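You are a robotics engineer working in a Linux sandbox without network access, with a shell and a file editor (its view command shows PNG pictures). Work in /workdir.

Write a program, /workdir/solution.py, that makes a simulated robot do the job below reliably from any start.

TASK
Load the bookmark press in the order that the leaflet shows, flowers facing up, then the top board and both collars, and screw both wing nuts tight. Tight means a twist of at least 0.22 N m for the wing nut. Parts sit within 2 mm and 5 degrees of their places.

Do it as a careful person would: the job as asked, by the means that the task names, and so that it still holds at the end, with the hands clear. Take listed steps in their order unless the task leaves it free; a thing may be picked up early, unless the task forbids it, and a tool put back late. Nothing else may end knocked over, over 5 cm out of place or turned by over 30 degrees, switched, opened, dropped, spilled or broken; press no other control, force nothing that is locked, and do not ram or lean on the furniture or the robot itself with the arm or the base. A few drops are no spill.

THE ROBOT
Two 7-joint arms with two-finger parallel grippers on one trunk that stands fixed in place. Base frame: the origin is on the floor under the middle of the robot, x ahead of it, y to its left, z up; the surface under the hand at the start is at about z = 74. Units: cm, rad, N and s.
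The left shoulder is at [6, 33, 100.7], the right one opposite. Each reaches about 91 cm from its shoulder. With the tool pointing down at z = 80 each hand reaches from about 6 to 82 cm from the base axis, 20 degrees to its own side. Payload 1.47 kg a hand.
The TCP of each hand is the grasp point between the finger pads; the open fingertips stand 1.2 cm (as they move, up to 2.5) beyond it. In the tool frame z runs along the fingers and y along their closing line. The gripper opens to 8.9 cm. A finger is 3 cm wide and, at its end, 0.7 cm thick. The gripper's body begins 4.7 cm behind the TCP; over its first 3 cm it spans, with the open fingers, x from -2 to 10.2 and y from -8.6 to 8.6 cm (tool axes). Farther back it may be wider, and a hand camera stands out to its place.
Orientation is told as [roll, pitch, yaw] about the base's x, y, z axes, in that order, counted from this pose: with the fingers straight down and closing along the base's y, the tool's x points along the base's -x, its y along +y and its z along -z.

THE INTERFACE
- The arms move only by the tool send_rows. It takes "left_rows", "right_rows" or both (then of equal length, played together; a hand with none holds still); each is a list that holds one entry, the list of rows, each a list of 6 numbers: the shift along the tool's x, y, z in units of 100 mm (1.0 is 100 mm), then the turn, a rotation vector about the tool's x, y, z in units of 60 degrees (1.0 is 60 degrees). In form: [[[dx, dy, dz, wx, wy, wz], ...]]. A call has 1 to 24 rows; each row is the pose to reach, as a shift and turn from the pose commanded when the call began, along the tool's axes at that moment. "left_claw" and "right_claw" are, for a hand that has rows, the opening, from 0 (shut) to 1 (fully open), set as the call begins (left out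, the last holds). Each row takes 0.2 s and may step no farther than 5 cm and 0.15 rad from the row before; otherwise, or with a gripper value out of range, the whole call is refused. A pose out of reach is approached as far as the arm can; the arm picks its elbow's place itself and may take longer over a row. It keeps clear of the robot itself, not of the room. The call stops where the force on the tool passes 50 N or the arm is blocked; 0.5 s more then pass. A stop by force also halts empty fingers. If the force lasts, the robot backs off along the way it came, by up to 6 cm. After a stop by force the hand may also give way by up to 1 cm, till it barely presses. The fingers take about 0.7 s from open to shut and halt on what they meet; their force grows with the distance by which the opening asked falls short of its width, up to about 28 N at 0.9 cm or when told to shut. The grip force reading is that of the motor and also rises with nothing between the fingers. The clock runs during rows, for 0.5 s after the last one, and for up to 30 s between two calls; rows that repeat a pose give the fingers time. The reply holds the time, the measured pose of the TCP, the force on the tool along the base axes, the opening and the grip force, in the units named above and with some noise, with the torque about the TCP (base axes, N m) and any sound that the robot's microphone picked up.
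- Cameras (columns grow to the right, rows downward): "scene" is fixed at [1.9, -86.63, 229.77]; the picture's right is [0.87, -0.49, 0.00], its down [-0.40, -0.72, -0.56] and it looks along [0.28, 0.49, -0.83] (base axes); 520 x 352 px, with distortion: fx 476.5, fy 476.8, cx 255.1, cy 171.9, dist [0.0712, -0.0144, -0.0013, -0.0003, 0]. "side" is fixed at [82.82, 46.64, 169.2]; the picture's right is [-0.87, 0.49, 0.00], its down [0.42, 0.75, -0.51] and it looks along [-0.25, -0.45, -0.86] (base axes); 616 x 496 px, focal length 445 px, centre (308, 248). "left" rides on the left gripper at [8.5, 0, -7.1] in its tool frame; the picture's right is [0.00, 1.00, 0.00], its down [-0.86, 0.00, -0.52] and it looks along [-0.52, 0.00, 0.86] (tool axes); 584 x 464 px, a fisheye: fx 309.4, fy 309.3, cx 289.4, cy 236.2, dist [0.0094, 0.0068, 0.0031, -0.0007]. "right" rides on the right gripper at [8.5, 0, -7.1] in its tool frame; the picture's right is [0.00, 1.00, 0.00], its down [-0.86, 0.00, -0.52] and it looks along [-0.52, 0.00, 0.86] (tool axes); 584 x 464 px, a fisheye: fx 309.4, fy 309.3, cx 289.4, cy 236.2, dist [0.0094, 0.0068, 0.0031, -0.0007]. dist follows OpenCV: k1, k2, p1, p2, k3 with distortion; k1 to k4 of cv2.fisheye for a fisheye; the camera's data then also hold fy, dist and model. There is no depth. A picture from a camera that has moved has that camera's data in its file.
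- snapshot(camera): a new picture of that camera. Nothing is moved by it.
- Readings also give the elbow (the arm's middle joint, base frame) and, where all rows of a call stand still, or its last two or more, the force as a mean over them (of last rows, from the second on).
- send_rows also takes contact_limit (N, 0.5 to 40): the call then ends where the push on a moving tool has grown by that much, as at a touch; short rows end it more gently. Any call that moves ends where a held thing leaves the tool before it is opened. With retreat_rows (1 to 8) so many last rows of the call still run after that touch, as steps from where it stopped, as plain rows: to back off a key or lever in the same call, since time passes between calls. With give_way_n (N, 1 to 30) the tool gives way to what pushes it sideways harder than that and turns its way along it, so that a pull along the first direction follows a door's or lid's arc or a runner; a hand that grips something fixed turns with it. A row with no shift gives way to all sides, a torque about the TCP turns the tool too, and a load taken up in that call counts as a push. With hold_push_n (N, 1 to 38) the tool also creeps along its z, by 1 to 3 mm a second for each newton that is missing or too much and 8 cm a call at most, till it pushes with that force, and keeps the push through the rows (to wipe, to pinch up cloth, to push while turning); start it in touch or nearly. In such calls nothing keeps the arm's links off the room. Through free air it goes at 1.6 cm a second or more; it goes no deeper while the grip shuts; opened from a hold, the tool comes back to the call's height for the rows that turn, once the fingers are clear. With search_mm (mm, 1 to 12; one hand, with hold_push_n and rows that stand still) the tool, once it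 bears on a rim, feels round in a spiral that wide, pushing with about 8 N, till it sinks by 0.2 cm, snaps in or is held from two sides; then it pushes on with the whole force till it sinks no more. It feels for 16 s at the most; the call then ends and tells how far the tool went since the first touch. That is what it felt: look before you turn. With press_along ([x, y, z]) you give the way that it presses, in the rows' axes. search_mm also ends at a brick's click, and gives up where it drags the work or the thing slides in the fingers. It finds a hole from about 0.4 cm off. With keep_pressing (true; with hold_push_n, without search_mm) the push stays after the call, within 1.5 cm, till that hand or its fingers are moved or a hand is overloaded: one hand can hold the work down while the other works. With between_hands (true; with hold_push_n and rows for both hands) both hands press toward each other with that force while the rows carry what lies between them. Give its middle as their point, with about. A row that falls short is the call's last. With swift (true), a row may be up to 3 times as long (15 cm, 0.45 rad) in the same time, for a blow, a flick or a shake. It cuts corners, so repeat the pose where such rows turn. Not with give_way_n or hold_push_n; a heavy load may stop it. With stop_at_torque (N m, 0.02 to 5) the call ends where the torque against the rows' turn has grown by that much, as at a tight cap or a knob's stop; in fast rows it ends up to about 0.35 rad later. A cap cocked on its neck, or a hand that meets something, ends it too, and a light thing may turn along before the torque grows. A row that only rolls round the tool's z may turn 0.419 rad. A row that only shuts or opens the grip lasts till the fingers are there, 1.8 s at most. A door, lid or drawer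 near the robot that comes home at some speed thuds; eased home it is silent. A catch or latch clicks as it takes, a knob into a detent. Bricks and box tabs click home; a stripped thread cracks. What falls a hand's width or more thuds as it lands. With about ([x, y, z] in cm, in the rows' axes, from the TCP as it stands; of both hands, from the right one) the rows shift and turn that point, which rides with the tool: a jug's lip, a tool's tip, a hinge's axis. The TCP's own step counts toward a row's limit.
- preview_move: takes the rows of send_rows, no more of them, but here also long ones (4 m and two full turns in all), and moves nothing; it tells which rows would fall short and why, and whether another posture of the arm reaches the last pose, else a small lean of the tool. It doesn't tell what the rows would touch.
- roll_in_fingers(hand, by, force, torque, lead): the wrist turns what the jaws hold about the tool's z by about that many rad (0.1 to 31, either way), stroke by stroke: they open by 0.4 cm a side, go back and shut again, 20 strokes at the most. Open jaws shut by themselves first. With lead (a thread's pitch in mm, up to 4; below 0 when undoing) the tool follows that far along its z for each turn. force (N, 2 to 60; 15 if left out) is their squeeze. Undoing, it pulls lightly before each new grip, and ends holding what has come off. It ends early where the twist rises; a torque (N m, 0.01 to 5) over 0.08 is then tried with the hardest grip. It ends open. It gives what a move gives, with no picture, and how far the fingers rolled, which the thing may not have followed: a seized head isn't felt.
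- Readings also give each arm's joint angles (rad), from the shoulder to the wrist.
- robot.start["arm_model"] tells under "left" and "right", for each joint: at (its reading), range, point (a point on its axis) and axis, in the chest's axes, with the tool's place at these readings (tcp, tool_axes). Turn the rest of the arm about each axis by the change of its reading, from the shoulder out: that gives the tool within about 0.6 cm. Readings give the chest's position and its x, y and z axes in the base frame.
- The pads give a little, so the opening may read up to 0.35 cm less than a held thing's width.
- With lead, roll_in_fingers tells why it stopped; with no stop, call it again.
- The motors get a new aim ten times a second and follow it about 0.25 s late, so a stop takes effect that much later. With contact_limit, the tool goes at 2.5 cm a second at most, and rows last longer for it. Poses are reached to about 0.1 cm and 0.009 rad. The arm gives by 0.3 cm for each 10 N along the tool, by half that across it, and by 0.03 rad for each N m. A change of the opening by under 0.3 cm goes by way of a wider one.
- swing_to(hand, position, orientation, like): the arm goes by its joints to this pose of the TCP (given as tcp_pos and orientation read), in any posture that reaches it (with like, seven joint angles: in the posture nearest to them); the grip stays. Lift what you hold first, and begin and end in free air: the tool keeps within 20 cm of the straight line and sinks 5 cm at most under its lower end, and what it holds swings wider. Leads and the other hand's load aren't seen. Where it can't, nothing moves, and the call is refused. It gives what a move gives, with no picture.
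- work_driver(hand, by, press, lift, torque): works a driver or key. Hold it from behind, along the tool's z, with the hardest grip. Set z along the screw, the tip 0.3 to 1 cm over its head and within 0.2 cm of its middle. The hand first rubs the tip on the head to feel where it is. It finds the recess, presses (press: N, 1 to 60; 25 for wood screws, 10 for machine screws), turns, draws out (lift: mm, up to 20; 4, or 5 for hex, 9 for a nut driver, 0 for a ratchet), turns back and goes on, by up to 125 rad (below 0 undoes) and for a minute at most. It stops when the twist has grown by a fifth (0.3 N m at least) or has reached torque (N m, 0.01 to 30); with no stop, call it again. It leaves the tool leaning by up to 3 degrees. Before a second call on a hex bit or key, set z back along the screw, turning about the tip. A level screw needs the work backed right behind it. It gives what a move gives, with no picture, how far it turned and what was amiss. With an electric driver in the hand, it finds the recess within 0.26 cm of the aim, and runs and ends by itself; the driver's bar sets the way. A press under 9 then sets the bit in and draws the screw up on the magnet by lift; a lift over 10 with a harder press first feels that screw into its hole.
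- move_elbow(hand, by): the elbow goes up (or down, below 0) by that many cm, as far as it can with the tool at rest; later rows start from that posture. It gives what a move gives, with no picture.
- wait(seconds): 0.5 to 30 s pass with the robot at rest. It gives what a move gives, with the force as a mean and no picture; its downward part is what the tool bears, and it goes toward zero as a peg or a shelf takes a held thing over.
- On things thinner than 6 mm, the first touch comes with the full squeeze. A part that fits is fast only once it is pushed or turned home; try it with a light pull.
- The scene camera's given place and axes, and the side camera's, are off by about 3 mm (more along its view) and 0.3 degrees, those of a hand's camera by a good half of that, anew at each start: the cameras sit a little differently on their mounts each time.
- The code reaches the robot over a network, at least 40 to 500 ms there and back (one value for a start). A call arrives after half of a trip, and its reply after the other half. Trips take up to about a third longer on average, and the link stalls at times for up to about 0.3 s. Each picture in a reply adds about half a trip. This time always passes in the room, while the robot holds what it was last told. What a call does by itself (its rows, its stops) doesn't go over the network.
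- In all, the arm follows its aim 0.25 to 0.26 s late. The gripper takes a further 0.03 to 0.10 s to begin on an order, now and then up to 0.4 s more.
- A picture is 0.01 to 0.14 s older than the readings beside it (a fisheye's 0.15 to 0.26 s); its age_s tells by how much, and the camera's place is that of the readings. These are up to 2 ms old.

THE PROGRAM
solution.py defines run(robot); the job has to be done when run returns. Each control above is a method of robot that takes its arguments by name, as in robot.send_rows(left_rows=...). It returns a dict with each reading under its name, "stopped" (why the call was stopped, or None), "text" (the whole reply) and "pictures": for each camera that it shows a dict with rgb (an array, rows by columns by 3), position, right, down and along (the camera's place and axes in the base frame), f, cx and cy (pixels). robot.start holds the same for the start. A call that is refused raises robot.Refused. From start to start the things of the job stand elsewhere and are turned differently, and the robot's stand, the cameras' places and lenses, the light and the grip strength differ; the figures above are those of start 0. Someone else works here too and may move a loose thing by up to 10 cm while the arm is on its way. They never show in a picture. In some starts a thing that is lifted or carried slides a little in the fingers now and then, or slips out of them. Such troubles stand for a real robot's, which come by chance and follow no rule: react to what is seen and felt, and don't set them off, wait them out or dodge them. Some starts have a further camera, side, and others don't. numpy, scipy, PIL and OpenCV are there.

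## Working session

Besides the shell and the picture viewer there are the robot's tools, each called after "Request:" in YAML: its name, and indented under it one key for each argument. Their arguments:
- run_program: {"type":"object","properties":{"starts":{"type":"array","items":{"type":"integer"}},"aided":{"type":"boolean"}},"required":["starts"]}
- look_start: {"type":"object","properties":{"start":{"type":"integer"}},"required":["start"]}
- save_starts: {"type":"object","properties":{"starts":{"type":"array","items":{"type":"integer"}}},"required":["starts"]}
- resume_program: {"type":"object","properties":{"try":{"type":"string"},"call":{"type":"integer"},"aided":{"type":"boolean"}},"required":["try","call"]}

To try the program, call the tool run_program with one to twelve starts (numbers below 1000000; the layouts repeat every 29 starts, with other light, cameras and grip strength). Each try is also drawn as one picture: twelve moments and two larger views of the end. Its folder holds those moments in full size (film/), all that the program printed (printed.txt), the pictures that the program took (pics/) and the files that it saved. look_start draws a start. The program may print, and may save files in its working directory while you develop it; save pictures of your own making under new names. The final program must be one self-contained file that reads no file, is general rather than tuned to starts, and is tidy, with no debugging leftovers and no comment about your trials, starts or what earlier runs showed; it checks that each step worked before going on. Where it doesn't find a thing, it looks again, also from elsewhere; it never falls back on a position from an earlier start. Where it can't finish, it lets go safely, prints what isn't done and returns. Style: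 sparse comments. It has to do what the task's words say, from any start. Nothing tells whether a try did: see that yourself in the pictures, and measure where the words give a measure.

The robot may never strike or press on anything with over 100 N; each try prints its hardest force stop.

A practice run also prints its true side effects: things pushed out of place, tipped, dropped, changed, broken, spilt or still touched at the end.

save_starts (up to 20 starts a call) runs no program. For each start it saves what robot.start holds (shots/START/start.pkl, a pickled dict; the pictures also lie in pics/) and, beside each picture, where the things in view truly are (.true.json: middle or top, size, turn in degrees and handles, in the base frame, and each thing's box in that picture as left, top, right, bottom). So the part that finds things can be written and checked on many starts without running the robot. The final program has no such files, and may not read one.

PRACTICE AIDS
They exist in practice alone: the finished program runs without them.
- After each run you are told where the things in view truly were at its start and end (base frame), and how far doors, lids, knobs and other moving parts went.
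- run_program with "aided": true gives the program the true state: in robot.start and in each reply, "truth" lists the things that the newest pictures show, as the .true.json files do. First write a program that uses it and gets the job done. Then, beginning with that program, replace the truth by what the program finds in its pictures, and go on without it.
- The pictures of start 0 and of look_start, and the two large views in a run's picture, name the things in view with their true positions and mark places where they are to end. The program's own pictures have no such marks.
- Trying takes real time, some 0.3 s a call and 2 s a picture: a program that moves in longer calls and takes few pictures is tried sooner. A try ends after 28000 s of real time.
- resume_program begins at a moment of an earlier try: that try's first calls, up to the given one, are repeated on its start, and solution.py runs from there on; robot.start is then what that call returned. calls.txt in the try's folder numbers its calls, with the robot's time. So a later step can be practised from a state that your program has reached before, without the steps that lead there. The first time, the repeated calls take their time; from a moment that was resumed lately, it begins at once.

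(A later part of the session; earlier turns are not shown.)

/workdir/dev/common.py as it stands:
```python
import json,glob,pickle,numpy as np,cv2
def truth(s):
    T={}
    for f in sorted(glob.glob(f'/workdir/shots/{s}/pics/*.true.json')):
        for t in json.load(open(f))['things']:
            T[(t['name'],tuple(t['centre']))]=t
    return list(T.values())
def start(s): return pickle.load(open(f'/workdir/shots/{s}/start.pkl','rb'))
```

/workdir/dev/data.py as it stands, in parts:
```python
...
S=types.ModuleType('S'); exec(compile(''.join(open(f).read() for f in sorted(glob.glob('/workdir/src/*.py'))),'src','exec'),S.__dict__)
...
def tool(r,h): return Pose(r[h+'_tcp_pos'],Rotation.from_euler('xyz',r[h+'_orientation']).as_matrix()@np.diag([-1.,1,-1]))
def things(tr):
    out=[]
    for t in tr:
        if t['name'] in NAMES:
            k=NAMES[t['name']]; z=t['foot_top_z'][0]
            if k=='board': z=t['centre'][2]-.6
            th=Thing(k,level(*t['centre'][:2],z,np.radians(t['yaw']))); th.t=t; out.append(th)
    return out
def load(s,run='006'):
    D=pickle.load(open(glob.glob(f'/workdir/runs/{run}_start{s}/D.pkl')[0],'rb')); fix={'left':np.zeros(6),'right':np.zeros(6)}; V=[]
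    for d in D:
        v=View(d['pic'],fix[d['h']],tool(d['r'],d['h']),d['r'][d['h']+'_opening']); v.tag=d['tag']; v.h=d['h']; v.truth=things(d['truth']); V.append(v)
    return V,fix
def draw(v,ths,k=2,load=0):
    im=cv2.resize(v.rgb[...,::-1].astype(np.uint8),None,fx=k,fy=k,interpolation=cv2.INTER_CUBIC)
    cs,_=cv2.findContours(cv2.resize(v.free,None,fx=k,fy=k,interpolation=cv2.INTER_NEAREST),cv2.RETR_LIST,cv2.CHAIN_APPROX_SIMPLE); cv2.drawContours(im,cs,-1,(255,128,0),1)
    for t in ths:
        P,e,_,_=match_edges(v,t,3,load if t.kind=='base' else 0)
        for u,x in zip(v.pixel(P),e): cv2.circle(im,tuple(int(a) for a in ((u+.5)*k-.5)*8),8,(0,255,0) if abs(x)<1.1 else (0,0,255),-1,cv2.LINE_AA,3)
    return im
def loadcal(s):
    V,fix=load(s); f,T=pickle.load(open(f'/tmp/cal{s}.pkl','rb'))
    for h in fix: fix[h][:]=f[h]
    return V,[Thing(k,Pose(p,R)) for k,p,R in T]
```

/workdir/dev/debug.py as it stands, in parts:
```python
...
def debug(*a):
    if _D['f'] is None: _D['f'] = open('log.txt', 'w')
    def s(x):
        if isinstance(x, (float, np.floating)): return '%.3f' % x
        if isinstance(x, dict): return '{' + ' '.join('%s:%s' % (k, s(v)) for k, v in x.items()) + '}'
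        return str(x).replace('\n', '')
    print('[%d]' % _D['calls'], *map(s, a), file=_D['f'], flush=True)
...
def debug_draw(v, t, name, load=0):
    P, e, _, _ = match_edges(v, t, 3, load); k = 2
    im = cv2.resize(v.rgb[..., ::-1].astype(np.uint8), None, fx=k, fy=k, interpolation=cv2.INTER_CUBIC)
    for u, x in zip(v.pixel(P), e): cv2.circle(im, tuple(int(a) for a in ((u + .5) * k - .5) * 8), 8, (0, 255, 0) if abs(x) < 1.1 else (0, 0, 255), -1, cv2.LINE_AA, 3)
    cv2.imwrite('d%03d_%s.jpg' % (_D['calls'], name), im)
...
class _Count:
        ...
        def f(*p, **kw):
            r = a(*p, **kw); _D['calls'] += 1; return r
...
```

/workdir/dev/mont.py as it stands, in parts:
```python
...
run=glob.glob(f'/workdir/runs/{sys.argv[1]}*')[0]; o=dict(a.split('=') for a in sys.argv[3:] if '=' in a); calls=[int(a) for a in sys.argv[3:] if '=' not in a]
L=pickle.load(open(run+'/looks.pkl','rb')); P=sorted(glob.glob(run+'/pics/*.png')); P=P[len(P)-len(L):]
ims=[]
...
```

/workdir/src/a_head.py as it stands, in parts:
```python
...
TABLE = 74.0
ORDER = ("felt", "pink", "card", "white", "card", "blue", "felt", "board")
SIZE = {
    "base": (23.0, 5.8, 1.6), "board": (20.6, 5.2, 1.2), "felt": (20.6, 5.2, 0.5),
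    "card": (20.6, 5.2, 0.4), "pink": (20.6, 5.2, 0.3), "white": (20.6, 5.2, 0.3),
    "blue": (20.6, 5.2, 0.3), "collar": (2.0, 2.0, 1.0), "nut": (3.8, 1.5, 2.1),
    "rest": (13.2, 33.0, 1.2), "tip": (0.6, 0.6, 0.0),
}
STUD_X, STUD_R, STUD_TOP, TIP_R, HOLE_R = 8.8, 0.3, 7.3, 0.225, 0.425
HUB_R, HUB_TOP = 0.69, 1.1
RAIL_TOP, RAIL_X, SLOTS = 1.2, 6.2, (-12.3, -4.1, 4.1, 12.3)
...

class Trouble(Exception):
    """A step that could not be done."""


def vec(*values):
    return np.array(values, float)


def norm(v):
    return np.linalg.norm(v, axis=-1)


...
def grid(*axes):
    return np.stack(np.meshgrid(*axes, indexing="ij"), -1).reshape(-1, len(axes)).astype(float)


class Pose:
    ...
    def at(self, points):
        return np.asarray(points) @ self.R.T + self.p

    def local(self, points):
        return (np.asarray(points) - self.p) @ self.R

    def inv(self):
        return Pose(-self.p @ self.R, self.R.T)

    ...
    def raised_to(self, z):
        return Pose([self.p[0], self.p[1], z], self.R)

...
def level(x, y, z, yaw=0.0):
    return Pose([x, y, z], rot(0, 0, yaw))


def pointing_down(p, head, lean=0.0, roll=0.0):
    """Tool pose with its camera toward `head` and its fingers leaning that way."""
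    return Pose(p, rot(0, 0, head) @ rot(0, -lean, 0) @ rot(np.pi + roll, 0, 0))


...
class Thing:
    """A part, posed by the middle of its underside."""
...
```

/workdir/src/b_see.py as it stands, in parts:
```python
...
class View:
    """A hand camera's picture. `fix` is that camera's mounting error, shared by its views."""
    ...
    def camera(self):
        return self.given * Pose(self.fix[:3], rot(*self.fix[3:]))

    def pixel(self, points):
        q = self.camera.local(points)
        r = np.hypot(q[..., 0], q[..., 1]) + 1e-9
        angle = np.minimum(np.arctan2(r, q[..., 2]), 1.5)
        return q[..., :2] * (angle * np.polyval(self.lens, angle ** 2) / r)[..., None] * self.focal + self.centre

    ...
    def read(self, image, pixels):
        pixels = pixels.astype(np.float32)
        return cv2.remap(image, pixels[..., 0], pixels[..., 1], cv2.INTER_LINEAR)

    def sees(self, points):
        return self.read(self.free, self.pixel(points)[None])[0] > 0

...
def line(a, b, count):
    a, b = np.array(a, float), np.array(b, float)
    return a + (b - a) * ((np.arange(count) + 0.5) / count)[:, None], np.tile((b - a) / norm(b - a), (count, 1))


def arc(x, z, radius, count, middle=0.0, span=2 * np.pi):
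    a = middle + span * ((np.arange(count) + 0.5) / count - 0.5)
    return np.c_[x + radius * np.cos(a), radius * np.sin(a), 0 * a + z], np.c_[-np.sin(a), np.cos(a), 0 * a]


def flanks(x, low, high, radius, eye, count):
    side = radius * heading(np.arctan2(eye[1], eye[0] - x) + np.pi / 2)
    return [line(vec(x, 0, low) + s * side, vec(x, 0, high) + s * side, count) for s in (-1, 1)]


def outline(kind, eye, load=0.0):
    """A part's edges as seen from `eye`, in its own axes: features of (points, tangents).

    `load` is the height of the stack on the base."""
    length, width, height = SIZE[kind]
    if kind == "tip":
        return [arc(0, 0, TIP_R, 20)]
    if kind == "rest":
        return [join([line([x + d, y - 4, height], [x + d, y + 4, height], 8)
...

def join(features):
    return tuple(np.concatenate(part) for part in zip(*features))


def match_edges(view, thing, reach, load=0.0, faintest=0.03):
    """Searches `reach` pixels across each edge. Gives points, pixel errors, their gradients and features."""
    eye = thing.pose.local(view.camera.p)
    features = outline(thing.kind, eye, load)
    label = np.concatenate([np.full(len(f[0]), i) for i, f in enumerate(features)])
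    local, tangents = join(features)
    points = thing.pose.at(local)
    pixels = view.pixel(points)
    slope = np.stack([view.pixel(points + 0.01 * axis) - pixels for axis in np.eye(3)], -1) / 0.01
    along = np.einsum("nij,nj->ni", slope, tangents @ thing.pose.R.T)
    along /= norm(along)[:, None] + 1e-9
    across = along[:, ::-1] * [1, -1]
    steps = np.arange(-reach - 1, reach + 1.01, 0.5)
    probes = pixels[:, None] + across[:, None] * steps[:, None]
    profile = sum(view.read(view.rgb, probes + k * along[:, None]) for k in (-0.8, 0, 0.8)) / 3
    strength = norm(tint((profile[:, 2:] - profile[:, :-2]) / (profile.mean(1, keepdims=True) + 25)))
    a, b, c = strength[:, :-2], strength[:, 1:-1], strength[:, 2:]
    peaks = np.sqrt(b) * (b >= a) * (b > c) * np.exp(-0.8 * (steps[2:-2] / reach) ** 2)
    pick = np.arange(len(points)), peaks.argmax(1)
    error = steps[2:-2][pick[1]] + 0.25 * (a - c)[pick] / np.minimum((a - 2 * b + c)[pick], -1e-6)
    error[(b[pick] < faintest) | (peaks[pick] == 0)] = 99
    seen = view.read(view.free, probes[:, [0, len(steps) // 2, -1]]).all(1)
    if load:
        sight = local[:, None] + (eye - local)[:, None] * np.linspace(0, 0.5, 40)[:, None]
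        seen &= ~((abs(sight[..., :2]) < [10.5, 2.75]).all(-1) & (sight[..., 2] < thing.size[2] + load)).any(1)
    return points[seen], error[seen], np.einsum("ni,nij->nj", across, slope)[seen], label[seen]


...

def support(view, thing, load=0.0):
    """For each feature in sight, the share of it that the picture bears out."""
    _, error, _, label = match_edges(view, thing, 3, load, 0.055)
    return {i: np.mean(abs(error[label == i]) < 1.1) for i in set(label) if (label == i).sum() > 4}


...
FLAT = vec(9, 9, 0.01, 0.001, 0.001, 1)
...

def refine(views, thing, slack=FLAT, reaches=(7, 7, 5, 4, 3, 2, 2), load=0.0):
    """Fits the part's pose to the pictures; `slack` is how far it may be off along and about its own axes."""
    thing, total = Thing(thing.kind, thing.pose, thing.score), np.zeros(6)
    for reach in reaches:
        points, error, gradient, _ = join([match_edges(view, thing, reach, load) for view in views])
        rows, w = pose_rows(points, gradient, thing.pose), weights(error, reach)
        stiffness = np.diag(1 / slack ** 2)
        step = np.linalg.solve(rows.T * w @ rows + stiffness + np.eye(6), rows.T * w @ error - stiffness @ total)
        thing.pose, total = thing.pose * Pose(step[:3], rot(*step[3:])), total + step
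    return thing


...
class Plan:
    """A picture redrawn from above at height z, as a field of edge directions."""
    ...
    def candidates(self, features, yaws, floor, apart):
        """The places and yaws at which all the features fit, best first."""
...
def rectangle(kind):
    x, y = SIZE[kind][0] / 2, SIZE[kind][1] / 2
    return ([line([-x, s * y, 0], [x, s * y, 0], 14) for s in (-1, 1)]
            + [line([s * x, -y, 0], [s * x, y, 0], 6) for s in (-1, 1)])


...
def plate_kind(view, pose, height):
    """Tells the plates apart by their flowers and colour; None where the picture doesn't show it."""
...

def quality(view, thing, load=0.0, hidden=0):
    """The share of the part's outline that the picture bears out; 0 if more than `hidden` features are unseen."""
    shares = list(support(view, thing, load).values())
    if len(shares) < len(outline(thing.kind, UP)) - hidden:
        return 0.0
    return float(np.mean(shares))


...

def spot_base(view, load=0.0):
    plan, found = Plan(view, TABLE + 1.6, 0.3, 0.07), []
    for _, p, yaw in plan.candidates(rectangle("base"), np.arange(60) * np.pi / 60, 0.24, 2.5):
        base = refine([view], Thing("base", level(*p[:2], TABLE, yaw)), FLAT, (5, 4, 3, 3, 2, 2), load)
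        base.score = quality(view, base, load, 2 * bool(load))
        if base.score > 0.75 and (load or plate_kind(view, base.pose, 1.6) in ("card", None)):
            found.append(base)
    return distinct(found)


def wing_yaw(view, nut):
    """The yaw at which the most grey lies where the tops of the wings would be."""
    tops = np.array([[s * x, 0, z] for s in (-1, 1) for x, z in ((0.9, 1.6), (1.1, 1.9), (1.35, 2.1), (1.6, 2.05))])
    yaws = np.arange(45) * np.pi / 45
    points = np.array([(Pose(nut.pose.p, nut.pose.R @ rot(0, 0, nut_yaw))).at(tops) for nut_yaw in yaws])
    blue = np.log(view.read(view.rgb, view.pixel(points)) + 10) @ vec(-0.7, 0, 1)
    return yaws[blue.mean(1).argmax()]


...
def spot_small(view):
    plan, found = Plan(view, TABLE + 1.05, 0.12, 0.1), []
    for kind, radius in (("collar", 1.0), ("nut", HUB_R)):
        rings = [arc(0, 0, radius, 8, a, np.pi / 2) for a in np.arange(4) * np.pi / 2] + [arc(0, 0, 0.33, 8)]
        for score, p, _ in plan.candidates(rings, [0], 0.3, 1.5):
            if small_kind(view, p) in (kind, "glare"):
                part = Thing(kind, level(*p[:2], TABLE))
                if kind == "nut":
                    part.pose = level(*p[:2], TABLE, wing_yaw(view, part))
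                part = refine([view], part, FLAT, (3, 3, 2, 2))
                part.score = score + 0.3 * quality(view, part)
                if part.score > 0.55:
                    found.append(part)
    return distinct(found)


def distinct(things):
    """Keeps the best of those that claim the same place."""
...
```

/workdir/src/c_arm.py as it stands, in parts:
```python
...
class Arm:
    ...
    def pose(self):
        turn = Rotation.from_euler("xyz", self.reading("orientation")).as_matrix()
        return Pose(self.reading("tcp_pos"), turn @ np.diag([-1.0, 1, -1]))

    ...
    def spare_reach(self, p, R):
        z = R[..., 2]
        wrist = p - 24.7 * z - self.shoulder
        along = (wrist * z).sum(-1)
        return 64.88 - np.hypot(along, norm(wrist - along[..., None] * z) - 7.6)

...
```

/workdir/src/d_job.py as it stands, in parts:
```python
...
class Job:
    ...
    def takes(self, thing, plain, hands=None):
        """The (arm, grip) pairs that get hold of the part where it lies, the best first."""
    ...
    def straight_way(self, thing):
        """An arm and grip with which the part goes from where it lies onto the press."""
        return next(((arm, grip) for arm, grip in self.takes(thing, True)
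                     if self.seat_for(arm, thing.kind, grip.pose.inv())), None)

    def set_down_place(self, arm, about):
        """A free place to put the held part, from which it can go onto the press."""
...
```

```bash
cd /workdir; cat > dev/plan.py <<'E'
import sys; sys.path.insert(0,'/workdir/dev')
from data import *
from common import truth, start
import types,time
S.debug=lambda *a:None
def world(s):
    tr=truth(s); rb=types.SimpleNamespace(start=start(s)); job=Job(rb)
    T=things(tr); job.base=[t for t in T if t.kind=='base'][0]; job.loose=[t for t in T if t.kind!='base']
    for t in job.loose: t.score=2
    job.rests=[Thing('rest',level(*t['centre'][:2],74,np.radians(t['yaw']))) for t in tr if t['name']=='layer rest']
    L=[t for t in tr if t['name']=='leaflet']
    job.leaflet=level(L[0]['centre'][0]-9.65,L[0]['centre'][1],74) if L else None
    job.active=job.arms[0]
    return job
if __name__=='__main__':
  for s in (map(int,sys.argv[1:]) if sys.argv[1:] else range(29)):
    job=world(s); t0=time.time(); out=[]
    studs=[job.base.pose.at([e*STUD_X,0,STUD_TOP+4.2]) for e in (-1,1)]
    sp=[max(a.spare_reach(p,pointing_down(p,0).R) for a in job.arms) for p in studs]
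    for kind in ORDER+('collar','collar','nut','nut'):
        parts=[t for t in job.loose if t.kind==kind]
        if not parts: out.append(kind+':unseen')
        else:
            pl=[(job.straight_way(t),t) for t in parts]; ok=[p for p in pl if p[0]]
            if ok:
                (a,g),t=ok[0]
                if g.cost>0: out.append('%s:c%.1f'%(kind,g.cost))
            else:
                pl=[(next(job.takes(t,False),None),t) for t in parts]; ok=[p for p in pl if p[0]]; t=parts[0]
                if not ok: out.append(kind+':NOGRIP')
                else:
                    (a,g),t=ok[0]; a.held=Thing(kind,g.pose.inv()); T=t.pose*g.pose
                    a.reply=dict(a.reply); a.reply[a.side+'_tcp_pos']=T.p; a.reply[a.side+'_orientation']=Rotation.from_matrix(T.R@np.diag([-1.,1,-1])).as_euler('xyz'); a.reply[a.side+'_opening']=g.width
                    job.loose.remove(t); p=job.set_down_place(a,t.pose.p); job.loose.append(t); a.held=None
                    out.append('%s:re(c%.1f sk%.1f %s)'%(kind,g.cost,g.skew,'ok' if p else 'NOPLACE'))
            job.loose.remove(t)
        if kind in ('collar','nut'):
            e=min(job.on_stud,key=lambda e:len(job.on_stud[e])); job.on_stud[e].append(kind)
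        else: job.load+=SIZE[kind][2]
    print(s,'%.0fs'%(time.time()-t0),job.base.pose.p[:2],'%.0f'%np.degrees(job.base.pose.yaw),'stud spare',np.round(sp,1),'L' if job.leaflet else '-',' '.join(out),flush=True)
E
timeout 550 python dev/plan.py
```

```text
0 15s [45.9  0.6] -161 stud spare [15.  27.2] - collar:re(c2.0 sk0.0 ok) nut:re(c2.0 sk0.0 ok)
1 0s [62.5 11.7] 9 stud spare [18.6  3.6] - felt:c0.5 card:c0.3 felt:c0.3
2 0s [64.1 -2.7] -107 stud spare [ 5.2 11.9] - nut:re(c1.4 sk0.0 ok)
3 0s [37.5 16.4] 162 stud spare [27.  43.3] - nut:re(c0.4 sk0.0 ok)
4 0s [45.7 11.3] 179 stud spare [18.3 33.3] - collar:re(c0.4 sk0.0 ok) nut:re(c0.8 sk0.0 ok) nut:re(c0.4 sk0.0 ok)
5 1s [45.4 -8.1] -67 stud spare [22.6 25.3] - board:re(c2.4 sk0.0 ok) nut:re(c0.4 sk0.0 ok)
6 1s [37.9  9. ] 33 stud spare [33.2 27.5] - board:re(c4.3 sk0.4 ok) nut:re(c0.4 sk0.0 ok)
7 1s [57.7  8.8] 155 stud spare [ 5.8 23.1] - board:re(c4.5 sk0.2 ok) collar:re(c2.0 sk0.0 ok) nut:re(c0.4 sk0.0 ok)
8 0s [35.6 -5.5] 178 stud spare [24.3 36.1] - 
9 2s [62.6  9. ] 116 stud spare [ 3.4 16.4] - nut:re(c2.6 sk0.0 ok) nut:re(c3.5 sk-0.5 ok)
10 0s [55.2 10.4] -173 stud spare [ 9.8 24.5] - board:c0.6
11 0s [ 48.3 -18.9] -8 stud spare [34.1 18.9] - board:re(c1.8 sk0.0 ok) nut:re(c0.8 sk0.0 ok)
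12 0s [53.4 -1.4] 96 stud spare [18.1 18.4] - board:re(c2.0 sk0.0 ok) collar:re(c1.4 sk0.0 ok)
13 0s [59.6 -2.4] 25 stud spare [18.5  2.5] - board:re(c6.5 sk-0.6 ok) collar:re(c2.6 sk0.0 ok) nut:re(c0.8 sk0.0 ok) nut:re(c0.4 sk0.0 ok)
14 0s [ 46.8 -13.2] 9 stud spare [34.  17.7] - board:re(c1.5 sk0.0 ok) nut:re(c0.4 sk0.0 ok)
15 0s [38.3 -4. ] -177 stud spare [20.9 34. ] - 
16 0s [43.9  1.4] -24 stud spare [30.2 16.2] - board:c0.6 collar:re(c0.4 sk0.0 ok)
17 219s [65.8  6.8] -43 stud spare [14.5 -1.8] - pink:c0.6 card:c0.6 felt:c0.6 collar:re(c0.0 sk0.0 NOPLACE) nut:re(c0.0 sk0.0 NOPLACE)
18 0s [50.  -0.5] 10 stud spare [24.4 10. ] - board:c1.1
19 0s [44.7 -8.2] -13 stud spare [30.8 19. ] - nut:re(c1.4 sk0.0 ok) nut:re(c5.3 sk0.5 ok)
20 0s [55.1 -4.6] -91 stud spare [14.5 18.8] - nut:re(c0.4 sk0.0 ok)
21 0s [52.5 10.2] -4 stud spare [27.5 11.6] - board:c0.6 nut:re(c0.8 sk0.2 ok)
22 1s [67.8  8.5] -94 stud spare [7.3 2.4] - pink:c1.1 card:c1.1 felt:re(c3.2 sk0.0 ok) board:re(c9.0 sk-0.6 ok) nut:re(c3.4 sk0.2 ok)
23 0s [46.1  0.5] -173 stud spare [13.5 26.2] - board:c1.1
24 0s [51.   2.6] 180 stud spare [ 9.9 24.1] - 
25 0s [58.6 -1.6] -95 stud spare [12.3 15. ] - 
26 1s [54.4 18.6] 179 stud spare [12.6 29.1] - board:re(c2.0 sk0.0 ok) nut:re(c2.0 sk0.0 ok) nut:re(c4.1 sk1.4 ok)
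27 0s [60.5  1.3] 83 stud spare [12.4 11.5] - 
28 0s [61.3  3.3] -71 stud spare [14.9  7.1] - board:re(c3.4 sk0.2 ok) nut:re(c2.0 sk0.0 ok)
```

```bash
cd /workdir; cat > dev/looks.py <<'E'
import sys; sys.path.insert(0,'/workdir/dev')
from data import *
import json,os
def looks(run):
    run=glob.glob(f'/workdir/runs/{run}*')[0]
    L=pickle.load(open(run+'/looks.pkl','rb')); P=sorted(glob.glob(run+'/pics/*.png')); P=P[len(P)-len(L):]
    final={l[1]:l[5] for l in L}
    def get(c,fix=None):
        i=int(np.argmin([abs(l[0]-c) for l in L])); l=L[i]; j=json.load(open(P[i][:-4]+'.json'))
        j['rgb']=cv2.imread(P[i])[...,::-1]
        v=View(j,final[l[1]].copy() if fix is None else fix,Pose(l[2],l[3]),l[4]); v.call=l[0]; v.opening=l[4]; return v
    get.calls=[l[0] for l in L]; get.dir=run
    return get
def crop(v,ths,centre,half=45,k=5,load=0):
    im=draw(v,ths,k,load); c=((v.pixel(centre)+.5)*k).astype(int); h=half*k
    im=cv2.copyMakeBorder(im,h,h,h,h,cv2.BORDER_CONSTANT); c=np.clip(c,0,[im.shape[1]-2*h,im.shape[0]-2*h]); im=im[c[1]:c[1]+2*h,c[0]:c[0]+2*h].copy()
    cv2.putText(im,str(getattr(v,'call','')),(4,16),0,.55,(0,0,255),2); return im
def sheet(ims,n=4,name='a'):
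    ims=list(ims)
    while len(ims)%n: ims.append(0*ims[0])
    cv2.imwrite(f'/workdir/view/{name}.png',np.vstack([np.hstack(ims[i:i+n]) for i in range(0,len(ims),n)]))
E
cat > /tmp/n1.py <<'E'
import sys; sys.path.insert(0,'/workdir/dev')
from looks import *
g=looks('011'); ims=[]
print(g.calls)
v=g(34); n=Thing('nut',level(71.4,8.76,74,np.radians(146))); ims.append(crop(v,[n],n.pose.at([0,0,1]),32,7))
for c in (40,43,55,59,61):
    v=g(c); n=Thing('nut',v.tool*Pose([0,0.04,2.82 if c<60 else 2.5],np.diag([-1.,1,-1]))); im=crop(v,[],n.pose.at([0,0,1]),32,7)
    c0=((v.pixel(n.pose.at([0,0,1]))+.5)*7).astype(int)-32*7
    P=np.r_[arc(0,1.1,.69,40)[0],arc(0,0,.73,40)[0],arc(0,1.1,.3,16)[0],[[s*x,y,z] for s in(-1,1) for y in (-.16,.16) for x,z in ((.7,1.3),(1.2,2.05),(1.8,2.0),(1.9,1.6),(1.5,.9),(.75,.2))]]
    for u in (v.pixel(n.pose.at(P))+.5)*7-c0: cv2.circle(im,tuple(u.astype(int).tolist()),1,(0,255,0),-1)
    ims.append(im)
sheet(ims,3)
E
python /tmp/n1.py
```

```text
[4, 6, 8, 10, 12, 14, 16, 19, 21, 23, 25, 27, 29, 31, 34, 40, 43, 45, 47, 49, 51, 53, 55, 57, 59, 61, 63, 65, 67, 69, 71, 73, 75, 77, 79, 81]
```

View /workdir/view/a.png

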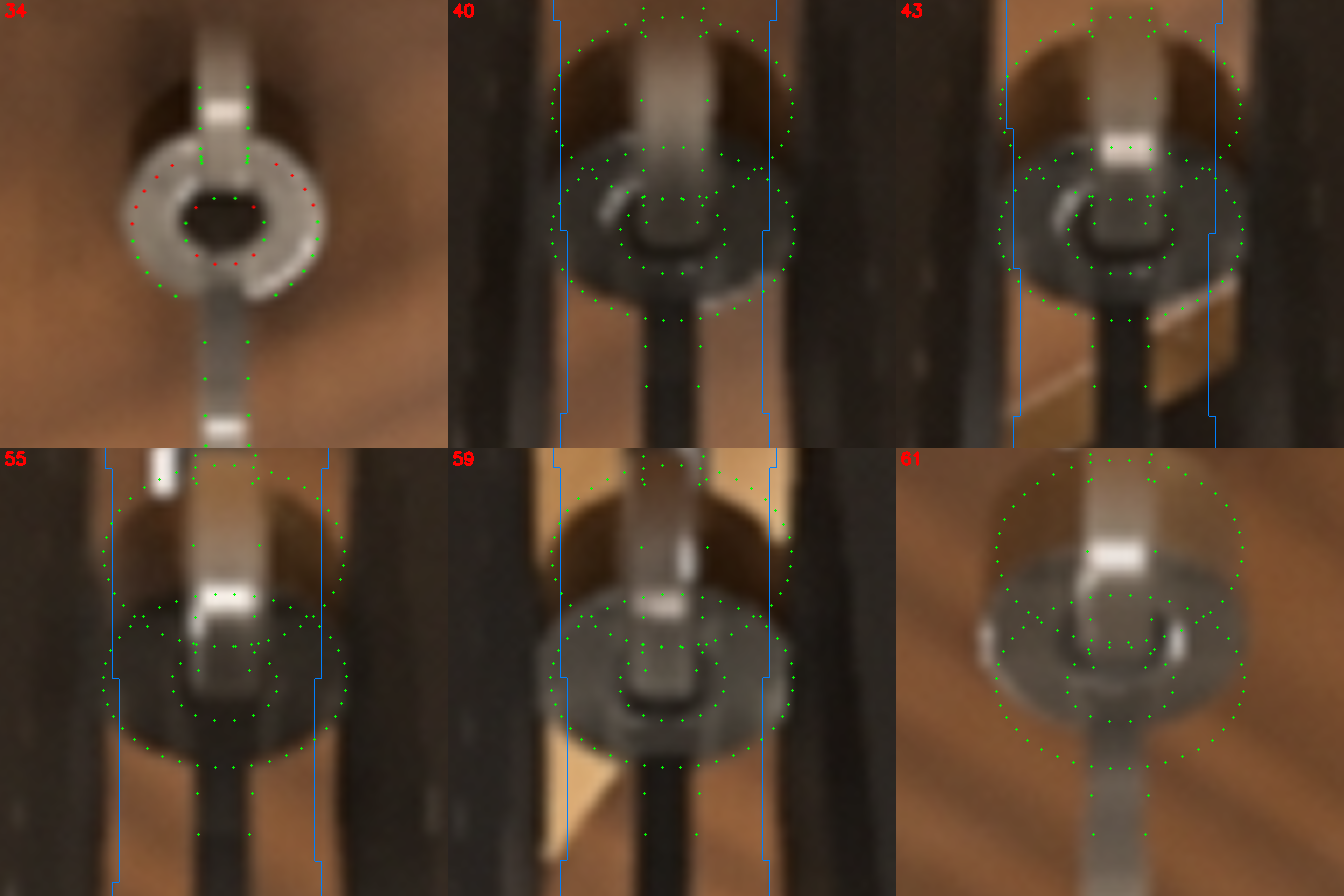

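```bash
cd /workdir; ls /tmp/cal*.pkl | wc -l; cat > /tmp/n2.py <<'E'
import sys; sys.path.insert(0,'/workdir/dev')
from looks import *
orig=S.outline
R=[0.74]
def ol(kind,eye,load=0):
    if kind=='nut': return [join([arc(0,1.0,R[0],14,s*np.pi/2,2.3) for s in (-1,1)])]
    return orig(kind,eye,load)
S.outline=ol
for s in range(30,42):
    V,T=loadcal(s)
    for t in V[-1].truth:
        if t.kind!='nut': continue
        vs=[v for v in V if v.sees(t.pose.p[None]+[0,0,1])[0] and norm(v.camera.p-t.pose.p)<42 and any(x.kind=='nut' and norm(x.pose.p-t.pose.p)<.2 for x in v.truth)]
        if len(vs)<3: continue
        o=[]
        for r in (.69,.72,.75,.78):
            R[0]=r; f=refine(vs,t,vec(9,9,9,.001,.001,.001),(3,2,2,1.5,1.5))
            e=join([match_edges(v,f,1.5) for v in vs])[1]; o.append((np.minimum(abs(e),1).mean(),r,f.pose.p-t.pose.p))
        b=min(o,key=lambda x:x[0]); print(s,len(vs),'%.0f'%min(norm(v.camera.p-t.pose.p) for v in vs),b[1],b[2],np.array([x[0] for x in o]))
E
python /tmp/n2.py
```

```text
12
30 6 18 0.75 [-0.01  0.05 -0.19] [0.62 0.54 0.39 0.45]
31 3 17 0.75 [-0.1  -0.01 -0.1 ] [0.4  0.41 0.39 0.51]
31 6 18 0.75 [-0.1   0.04 -0.09] [0.52 0.5  0.41 0.46]
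32 5 16 0.75 [-0.07 -0.08 -0.14] [0.53 0.45 0.42 0.57]
33 5 17 0.72 [-0.05 -0.06 -0.08] [0.58 0.42 0.43 0.52]
33 4 16 0.72 [-0.02 -0.01 -0.06] [0.51 0.43 0.49 0.58]
34 5 17 0.72 [ 0.1   0.05 -0.17] [0.49 0.43 0.49 0.59]
34 3 17 0.69 [ 0.08  0.09 -0.01] [0.37 0.42 0.41 0.4 ]
35 6 18 0.75 [ 0.08 -0.03 -0.12] [0.47 0.45 0.3  0.43]
35 5 17 0.69 [ 0.11 -0.08 -0.05] [0.37 0.42 0.49 0.55]
36 6 18 0.75 [-0.01  0.08 -0.12] [0.58 0.47 0.39 0.45]
36 4 16 0.69 [ 0.07  0.05 -0.01] [0.52 0.53 0.52 0.71]
37 5 16 0.75 [-0.01  0.02 -0.11] [0.61 0.52 0.43 0.53]
37 6 18 0.75 [-0.01  0.02 -0.17] [0.57 0.49 0.44 0.49]
38 3 16 0.72 [ 0.06 -0.03 -0.1 ] [0.36 0.35 0.48 0.58]
39 5 18 0.75 [ 0.02 -0.01 -0.14] [0.48 0.34 0.33 0.46]
39 6 17 0.72 [ 0.05  0.   -0.07] [0.42 0.4  0.41 0.52]
40 6 18 0.75 [ 0.02  0.1  -0.16] [0.6  0.4  0.35 0.53]
40 3 17 0.72 [ 0.04  0.04 -0.12] [0.38 0.33 0.45 0.59]
41 7 18 0.72 [-0.08  0.01 -0.16] [0.47 0.37 0.4  0.53]
41 5 18 0.75 [-0.08  0.01 -0.1 ] [0.48 0.39 0.36 0.48]
```

```bash
cd /workdir; cp -r src /tmp/src_v1; python - <<'E'
s=open('src/a_head.py').read()
s=s.replace("HUB_R, HUB_TOP = 0.69, 1.1","TIP_Z = TABLE + STUD_TOP\nHUB_R, HUB_TOP, PITCH = 0.735, 0.88, 0.1")
s=s.replace('''"rest": (13.2, 33.0, 1.2), "tip": (0.6, 0.6, 0.0),''','''"rest": (13.2, 33.0, 1.2),''')
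s=s.replace('''class Trouble(Exception):
    """A step that could not be done."""
''','''class Trouble(Exception):
    """A step that could not be done."""


class Lost(Exception):
    """A part is not where it should be; the argument is where it was last known."""
''')
open('src/a_head.py','w').write(s)

s=open('src/b_see.py').read()
a=s.index("def outline(kind"); b=s.index("def join(")
s=s[:a]+'''def outline(kind, eye):
    """A part's edges as seen from `eye`, in its own axes: features of (points, tangents)."""
    if kind == "tip":
        return [arc(0, 0, TIP_R, 20)]
    if kind == "studs":
        return [arc(x, STUD_TOP, TIP_R, 16) if abs(eye[0] - x) + abs(eye[1]) < 0.45 * (eye[2] - STUD_TOP)
                else join(flanks(x, STUD_TOP - 1.6, STUD_TOP - 0.1, STUD_R, eye, 10)) for x in (-STUD_X, STUD_X)]
    length, width, height = SIZE[kind]
    facing = np.arctan2(eye[1], eye[0])
    if kind == "rest":
        return [join([line([x + d, y - 4, height], [x + d, y + 4, height], 8)
                      for x in (-RAIL_X, RAIL_X) for d in (-0.38, 0.38)]) for y in SLOTS]
    if kind == "collar":
        return [arc(0, height, 1.0, 32), arc(0, height, 0.35, 14)]
    if kind == "nut":
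        hub = [arc(0, HUB_TOP, HUB_R, 20, s * np.pi / 2, 2.4) for s in (-1, 1)]
        foot = [arc(0, 0, HUB_R, 5, facing + s * 0.7, 0.6) for s in (-1, 1)]
        wings = [[line([s * 0.7, y, 1.2], [s * 1.2, y, 2.0], 3) for y in (-0.15, 0.15)]
                 + [line([s * 1.2, y, 2.05], [s * 1.8, y, 2.0], 4) for y in (-0.15, 0.15)] for s in (-1, 1)]
        return [join(hub), join(foot)] + [join(w) for w in wings]
    bevel = 0.05 * (height > 1)
    x, y = length / 2 - bevel, width / 2 - bevel
    features = []
    for s in (-1, 1):
        for a, b, count, outside in (([-x + 0.3, s * y], [x - 0.3, s * y], 32, s * eye[1] > y),
                                     ([s * x, -y + 0.3], [s * x, y - 0.3], 14, s * eye[0] > x)):
            z = height / 2 if outside and height < 1 else height - bevel / 2
            features.append(line(a + [z], b + [z], count))
    if kind == "base":
        return features + outline("studs", eye)
    return features + [arc(s * STUD_X, height, HOLE_R, 12) for s in (-1, 1)]


'''+s[b:]
s=s.replace("def match_edges(view, thing, reach, load=0.0, faintest=0.03):","def match_edges(view, thing, reach, faintest=0.03):")
s=s.replace('''    eye = thing.pose.local(view.camera.p)
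    features = outline(thing.kind, eye, load)
''','''    features = outline(thing.kind, thing.pose.local(view.camera.p))
''')
a=s.index("    if load:\n        sight"); b=s.index("    return points[seen]")
s=s[:a]+s[b:]
s=s.replace("def support(view, thing, load=0.0):","def support(view, thing):").replace("match_edges(view, thing, 3, load, 0.055)","match_edges(view, thing, 3, 0.055)")
s=s.replace("reaches=(7, 7, 5, 4, 3, 2, 2), load=0.0):","reaches=(7, 7, 5, 4, 3, 2, 2)):").replace("match_edges(view, thing, reach, load) for","match_edges(view, thing, reach) for")
s=s.replace("def quality(view, thing, load=0.0, hidden=0):","def quality(view, thing, hidden=0):").replace("support(view, thing, load).values()","support(view, thing).values()")
a=s.index("def spot_base("); b=s.index("def wing_yaw(")
s=s[:a]+'''def spot_press(view, kind="base", z=TABLE):
    """Things shaped like the uppermost part of the press, which is of that kind and has its underside at z."""
    plan, found = Plan(view, z + SIZE[kind][2], 0.3, 0.07), []
    for _, p, yaw in plan.candidates(rectangle(kind), np.arange(60) * np.pi / 60, 0.24, 2.5):
        top = refine([view], Thing(kind, level(*p[:2], z, yaw)), FLAT, (5, 4, 3, 3, 2, 2))
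        top.score = edge_share(view, top)
        if top.score > 0.75 and (kind != "base" or plate_kind(view, top.pose, 1.6) in ("card", None)):
            found.append(top)
    return distinct(found)


def edge_share(view, plate):
    """How well the picture bears out a plate's sides and ends, of which one may be out of sight."""
    shares = [share for feature, share in support(view, plate).items() if feature < 4]
    return float(np.mean(shares)) if len(shares) > 2 else 0.0


def spot_tip(view, expected, reach=0.45):
    """Where the bright tip of a stud is, seen from above; None if it isn't near the expected place."""
    shifts = grid(*[np.arange(-reach, reach + 0.01, 0.03)] * 2, [0])
    disc, rim = (view.read(view.rgb, view.pixel(expected + shifts[:, None] + ring)).min(-1) for ring in
                 (np.r_[arc(0, 0, 0.16, 10)[0], arc(0, 0, 0.06, 3)[0]], arc(0, 0, 0.275, 16)[0]))
    score = np.log((np.percentile(disc, 20, axis=1) + 20) / (np.percentile(rim, 75, axis=1) + 20))
    tip = refine([view], Thing("tip", Pose(expected + shifts[score.argmax()])), FLAT, (2, 2, 2))
    debug("tip", tip.pose.p - expected, score.max(), quality(view, tip))  #DBG
    return tip.pose.p if score.max() > 0.15 and score.max() + quality(view, tip) > 0.8 else None


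'''+s[b:]
s=s.replace("plan, found = Plan(view, TABLE + 1.05, 0.12, 0.1), []","plan, found = Plan(view, TABLE + 0.95, 0.12, 0.1), []")
open('src/b_see.py','w').write(s)
E
sed -i 's/def draw(v,ths,k=2,load=0)/def draw(v,ths,k=2,load=0)/; s/match_edges(v,t,3,load if t.kind==.base. else 0)/match_edges(v,t,3)/' dev/data.py; sed -i 's/match_edges(v, t, 3, load)/match_edges(v, t, 3)/' dev/debug.py; sed -i 's/spot_base/spot_press/' /tmp/t6.py
cat >> dev/data.py <<'E'
S.debug=lambda *a:None
E
cat > /tmp/n3.py <<'E'
import sys; sys.path.insert(0,'/workdir/dev')
from looks import *
g=looks('011'); ims=[]
v=g(34); n=refine([v],spot_small(v)[0]); print([ (t.kind,t.pose.p,t.score) for t in spot_small(v)]); n=refine([v],[t for t in spot_small(v) if norm(t.pose.p-[71.4,8.7,74])<1][0]);print(n.pose.p,support(v,n)); ims.append(crop(v,[n],n.pose.at([0,0,1]),32,7))
np.set_printoptions(precision=3)
for c in (40,43,45,47,49,51,53,55,57,59):
    v=g(c); n=Thing('nut',v.tool*Pose([0,0.0,2.82],np.diag([-1.,1,-1]))); n=refine([v],n,vec(.3,.1,.01,.001,.001,.05),(5,4,3,2,2)); print(c,(v.tool.inv()*n.pose).p,support(v,n))
    if c in(40,43,55,59): ims.append(crop(v,[n],n.pose.at([0,0,1]),32,7))
for c,z in ((61,81.04),(65,80.99),(69,80.94),(73,80.89),(77,80.84),(81,80.79)):
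    v=g(c); n=Thing('nut',(v.tool*Pose([0,0.0,2.82],np.diag([-1.,1,-1]))).raised_to(z)); n=refine([v],n,vec(.3,.3,.01,.001,.001,.2),(6,5,4,3,2,2)); print(c,(v.tool.inv()*n.pose).p,n.pose.p,support(v,n))
    if c in(61,): ims.append(crop(v,[n],n.pose.at([0,0,1]),32,7))
sheet(ims,3)
E
python /tmp/n3.py; python /tmp/t6.py 30 31 32 33 34 35 36 37 38 39 40 41
```

```text
[('nut', array([77.13,  3.48, 74.  ]), np.float32(0.96593446)), ('collar', array([60.97, -2.54, 74.  ]), np.float32(0.94125307)), ('nut', array([71.39,  8.78, 74.  ]), np.float32(0.8524937))]
[71.39  8.78 74.  ] {np.int64(0): np.float64(1.0), np.int64(1): np.float64(1.0), np.int64(2): np.float64(0.5), np.int64(3): np.float64(1.0)}
40 [-0.078  0.02   2.82 ] {np.int64(0): np.float64(1.0), np.int64(1): np.float64(1.0), np.int64(2): np.float64(0.21428571428571427), np.int64(3): np.float64(1.0)}
43 [-0.094  0.054  2.82 ] {np.int64(0): np.float64(1.0), np.int64(1): np.float64(1.0), np.int64(2): np.float64(0.7857142857142857), np.int64(3): np.float64(0.8571428571428571)}
45 [-0.101  0.023  2.819] {np.int64(0): np.float64(1.0), np.int64(1): np.float64(0.8571428571428571), np.int64(2): np.float64(0.5714285714285714), np.int64(3): np.float64(1.0)}
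47 [-0.079  0.033  2.819] {np.int64(0): np.float64(1.0), np.int64(1): np.float64(1.0), np.int64(2): np.float64(0.5), np.int64(3): np.float64(0.9285714285714286)}
49 [-0.105  0.02   2.819] {np.int64(0): np.float64(1.0), np.int64(1): np.float64(1.0), np.int64(2): np.float64(0.21428571428571427), np.int64(3): np.float64(0.8571428571428571)}
51 [-0.107  0.014  2.819] {np.int64(0): np.float64(1.0), np.int64(1): np.float64(0.6666666666666666), np.int64(2): np.float64(0.5714285714285714), np.int64(3): np.float64(1.0)}
53 [-0.11   0.041  2.819] {np.int64(0): np.float64(1.0), np.int64(1): np.float64(0.8571428571428571), np.int64(2): np.float64(0.6428571428571429), np.int64(3): np.float64(1.0)}
55 [-0.139  0.037  2.818] {np.int64(0): np.float64(1.0), np.int64(1): np.float64(1.0), np.int64(2): np.float64(0.7857142857142857), np.int64(3): np.float64(1.0)}
57 [-0.091  0.019  2.818] {np.int64(0): np.float64(1.0), np.int64(1): np.float64(1.0), np.int64(2): np.float64(0.6428571428571429), np.int64(3): np.float64(0.9285714285714286)}
59 [-0.154 -0.015  2.818] {np.int64(0): np.float64(1.0), np.int64(1): np.float64(1.0), np.int64(2): np.float64(0.9285714285714286), np.int64(3): np.float64(1.0)}
61 [0.099 0.007 2.565] [37.567 -2.259 81.045] {np.int64(0): np.float64(0.925), np.int64(1): np.float64(0.9), np.int64(2): np.float64(0.6428571428571429), np.int64(3): np.float64(0.7142857142857143)}
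65 [-0.041  0.011  2.435] [37.516 -2.436 80.996] {np.int64(0): np.float64(1.0), np.int64(1): np.float64(0.5), np.int64(2): np.float64(0.6428571428571429), np.int64(3): np.float64(0.9285714285714286)}
69 [-0.113  0.007  2.365] [37.512 -2.442 80.947] {np.int64(0): np.float64(1.0), np.int64(1): np.float64(0.7), np.int64(2): np.float64(1.0), np.int64(3): np.float64(0.6428571428571429)}
73 [-0.076  0.081  2.114] [37.525 -2.437 80.896] {np.int64(0): np.float64(1.0), np.int64(1): np.float64(0.6), np.int64(2): np.float64(0.9285714285714286), np.int64(3): np.float64(0.5)}
77 [-0.142  0.109  1.995] [37.478 -2.443 80.846] {np.int64(0): np.float64(1.0), np.int64(1): np.float64(0.5), np.int64(2): np.float64(0.7142857142857143), np.int64(3): np.float64(0.9285714285714286)}
81 [-0.039  0.036  1.824] [37.506 -2.385 80.796] {np.int64(0): np.float64(1.0), np.int64(1): np.float64(0.5), np.int64(2): np.float64(0.7142857142857143), np.int64(3): np.float64(0.9285714285714286)}
30 12s 13 white 3x; felt 4x; card 0.93 0.93; base 5x; collar 5x; collar 6x; nut 7x; nut 3x; board 1.00/t9 0.87/t8!1.5; felt 0.99 0.91!0.8 0.89; card 0.99 0.99 0.97!0.9; blue 3x; pink 3x
   tilt [8] leaf [0.05 0.  ] 0.00 rests [(0.1, 8.0), (0.2, 6.8)]
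   false 5 base [ 86.83 -13.93  74.  ] 0.76 []
31 12s 13 white 4x; felt 5x; card 3x; base 7x; collar 5x; board 1.00/t0 1.00/t0 1.00/t0; nut 0.58!y 0.81 0.71 0.93; pink 4x; felt 3x; blue 4x; card 3x; nut 5x; collar 4x
   tilt [0] leaf [0.05 0.  ] 0.00 rests [(0.3, 8.0), (0.5, 8.0)]
   false 2 base [47.17 40.56 74.  ] 0.85 ['white']
32 12s 13 white 1.00 1.00; felt 3x; card 0.95 0.91!0.8; base 4x; collar 6x; collar 7x; board 1.00/t3 1.00/t1; nut 3x; nut 4x; felt 6x; blue 4x; pink 4x; card 4x
   tilt [0] leaf [0.05 0.2 ] 0.00 rests [(0.3, 8.0), (0.2, 8.0)]
33 11s 13 white 3x; felt 1.00 1.00 1.00!0.8 1.00; card 0.91 0.97 0.99!1.1; base 4x; collar 8x; board 1.00/t0 1.00/t0; collar 3x; nut 4x; nut 4x; felt 6x; blue 3x; pink 3x; card 3x
   tilt [0] leaf [-0.35  0.4 ] 0.00 rests [(0.4, 8.0), (0.3, 6.1)]
34 10s 13 white 3x; felt 5x; card 3x; base 0.98!1.1 1.00 1.00 0.98 0.99 1.00; board 1.00/t1 0.98/t1!1.0; nut 4x; collar 6x; collar 5x; nut 3x; blue 3x; pink 4x; card 1.00 0.99; felt 1.00 1.00
   tilt [0] leaf [0.05 0.  ] 0.00 rests [(0.2, 8.0), (0.2, 6.8)]
35 11s 13 white 3x; felt 3x; card 3x; base 3x; collar 6x; nut 6x; collar 5x; board 1.00/t3 1.00/t2; nut 4x; felt 3x; card 5x; blue 3x; pink 3x
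   tilt [0] leaf [0.15 0.1 ] 0.00 rests [(0.2, 8.0), (0.4, 7.0)]
   false 0 felt [53.22 37.84 75.2 ] 0.92 ['card']
   false 3 base [25.94 20.09 74.  ] 0.88 []
   false 3 base [26.   -2.81 74.  ] 0.82 []
   false 4 base [ 26.3  -26.96  74.  ] 0.92 []
   false 7 base [26.3   2.76 74.  ] 1.00 []
   false 7 base [ 26.29 -20.14  74.  ] 0.89 []
   false 7 base [26.31 -8.79 74.  ] 0.85 []
36 13s 13 white 4x; base 4x; collar 6x; nut 0.77 0.62 0.80 0.60 0.70!y; board 0.99/t14 1.00/t14; card 0.89; collar 4x; nut 3x; pink 4x; card 3x; felt 0.97 1.00!1.1; felt 0.97; blue 3x
   tilt [15] leaf [0.05 0.  ] 0.00 rests [(0.1, 6.7), (0.1, 6.3)]
   false 6 base [ 50.37 -36.58  74.  ] 0.78 ['pink']
37 11s 13 white 1.00 1.00 0.90!1.3; felt 5x; card 0.94 0.95; base 4x; nut 0.58!y 0.58!y 0.85 0.81 0.63 0.75 0.61; board 1.00/t1 1.00/t1 1.00/t1!1.3; collar 7x; nut 0.60!y 0.93 0.56!y 0.82; collar 4x; pink 3x; blue 0.99 1.00; card 0.99; felt 0.83 0.97
   tilt [0] leaf [ 0.05 -0.5 ] 0.00 rests [(0.2, 8.0)]
38 12s 13 white 3x; felt 3x; card 0.90; base 5x; collar 4x; collar 5x; board 1.00/t1 1.00/t1; nut 4x; pink 3x; felt 0.99!0.8 0.97 0.99; card 0.99!0.8 1.00 0.99 0.98; nut 3x; blue 3x
   tilt [0] leaf [-0.15  0.2 ] 0.00 rests [(0.0, 6.2)]
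39 13s 13 white 3x; felt 4x; card 3x; base 6x; nut 0.95 0.78 0.97 0.67!y 0.99; collar 4x; collar 6x; board 1.00/t3 1.00/t1; felt 3x; card 5x; nut 6x; pink 3x; blue 3x
   tilt [0] leaf [0.55 0.  ] 0.00 rests [(0.2, 8.0), (0.2, 6.8)]
40 12s 12 white 0.92 0.88 1.00 1.00 0.97 0.90!1.0; collar 5x; board 1.00/t7 1.00/t7!0.9; felt 3x; nut 0.56!y 0.89 0.65!y 0.78; collar 6x; nut 0.82 0.82 0.58!y 0.62 0.78; base 3x; blue 1.00 0.97; pink 0.97 1.00 1.00!0.8; card 0.97 0.96; felt 0.89 1.00
   tilt [6] leaf [0.05 0.  ] 0.00 rests [(0.1, 8.0), (0.2, 4.9)]
   false 1 base [43.77 28.98 74.  ] 0.93 ['card']
   false 5 collar [100.38 -16.32  74.  ] 0.60 []
   false 7 base [43.99 30.95 74.  ] 0.89 ['card']
41 12s 13 white 3x; felt 1.00 1.00 1.00 1.00!1.0; base 6x; nut 5x; nut 0.66!y 0.60!y 0.96 0.92 0.79!y 0.68!y 0.96 0.87; board 1.00/t0 1.00/t1; card 0.93; pink 4x; collar 3x; collar 3x; blue 3x; card 4x; felt 0.94 1.00
   tilt [0] leaf [0.05 0.2 ] 0.00 rests [(0.4, 6.7), (0.7, 6.2)]
```

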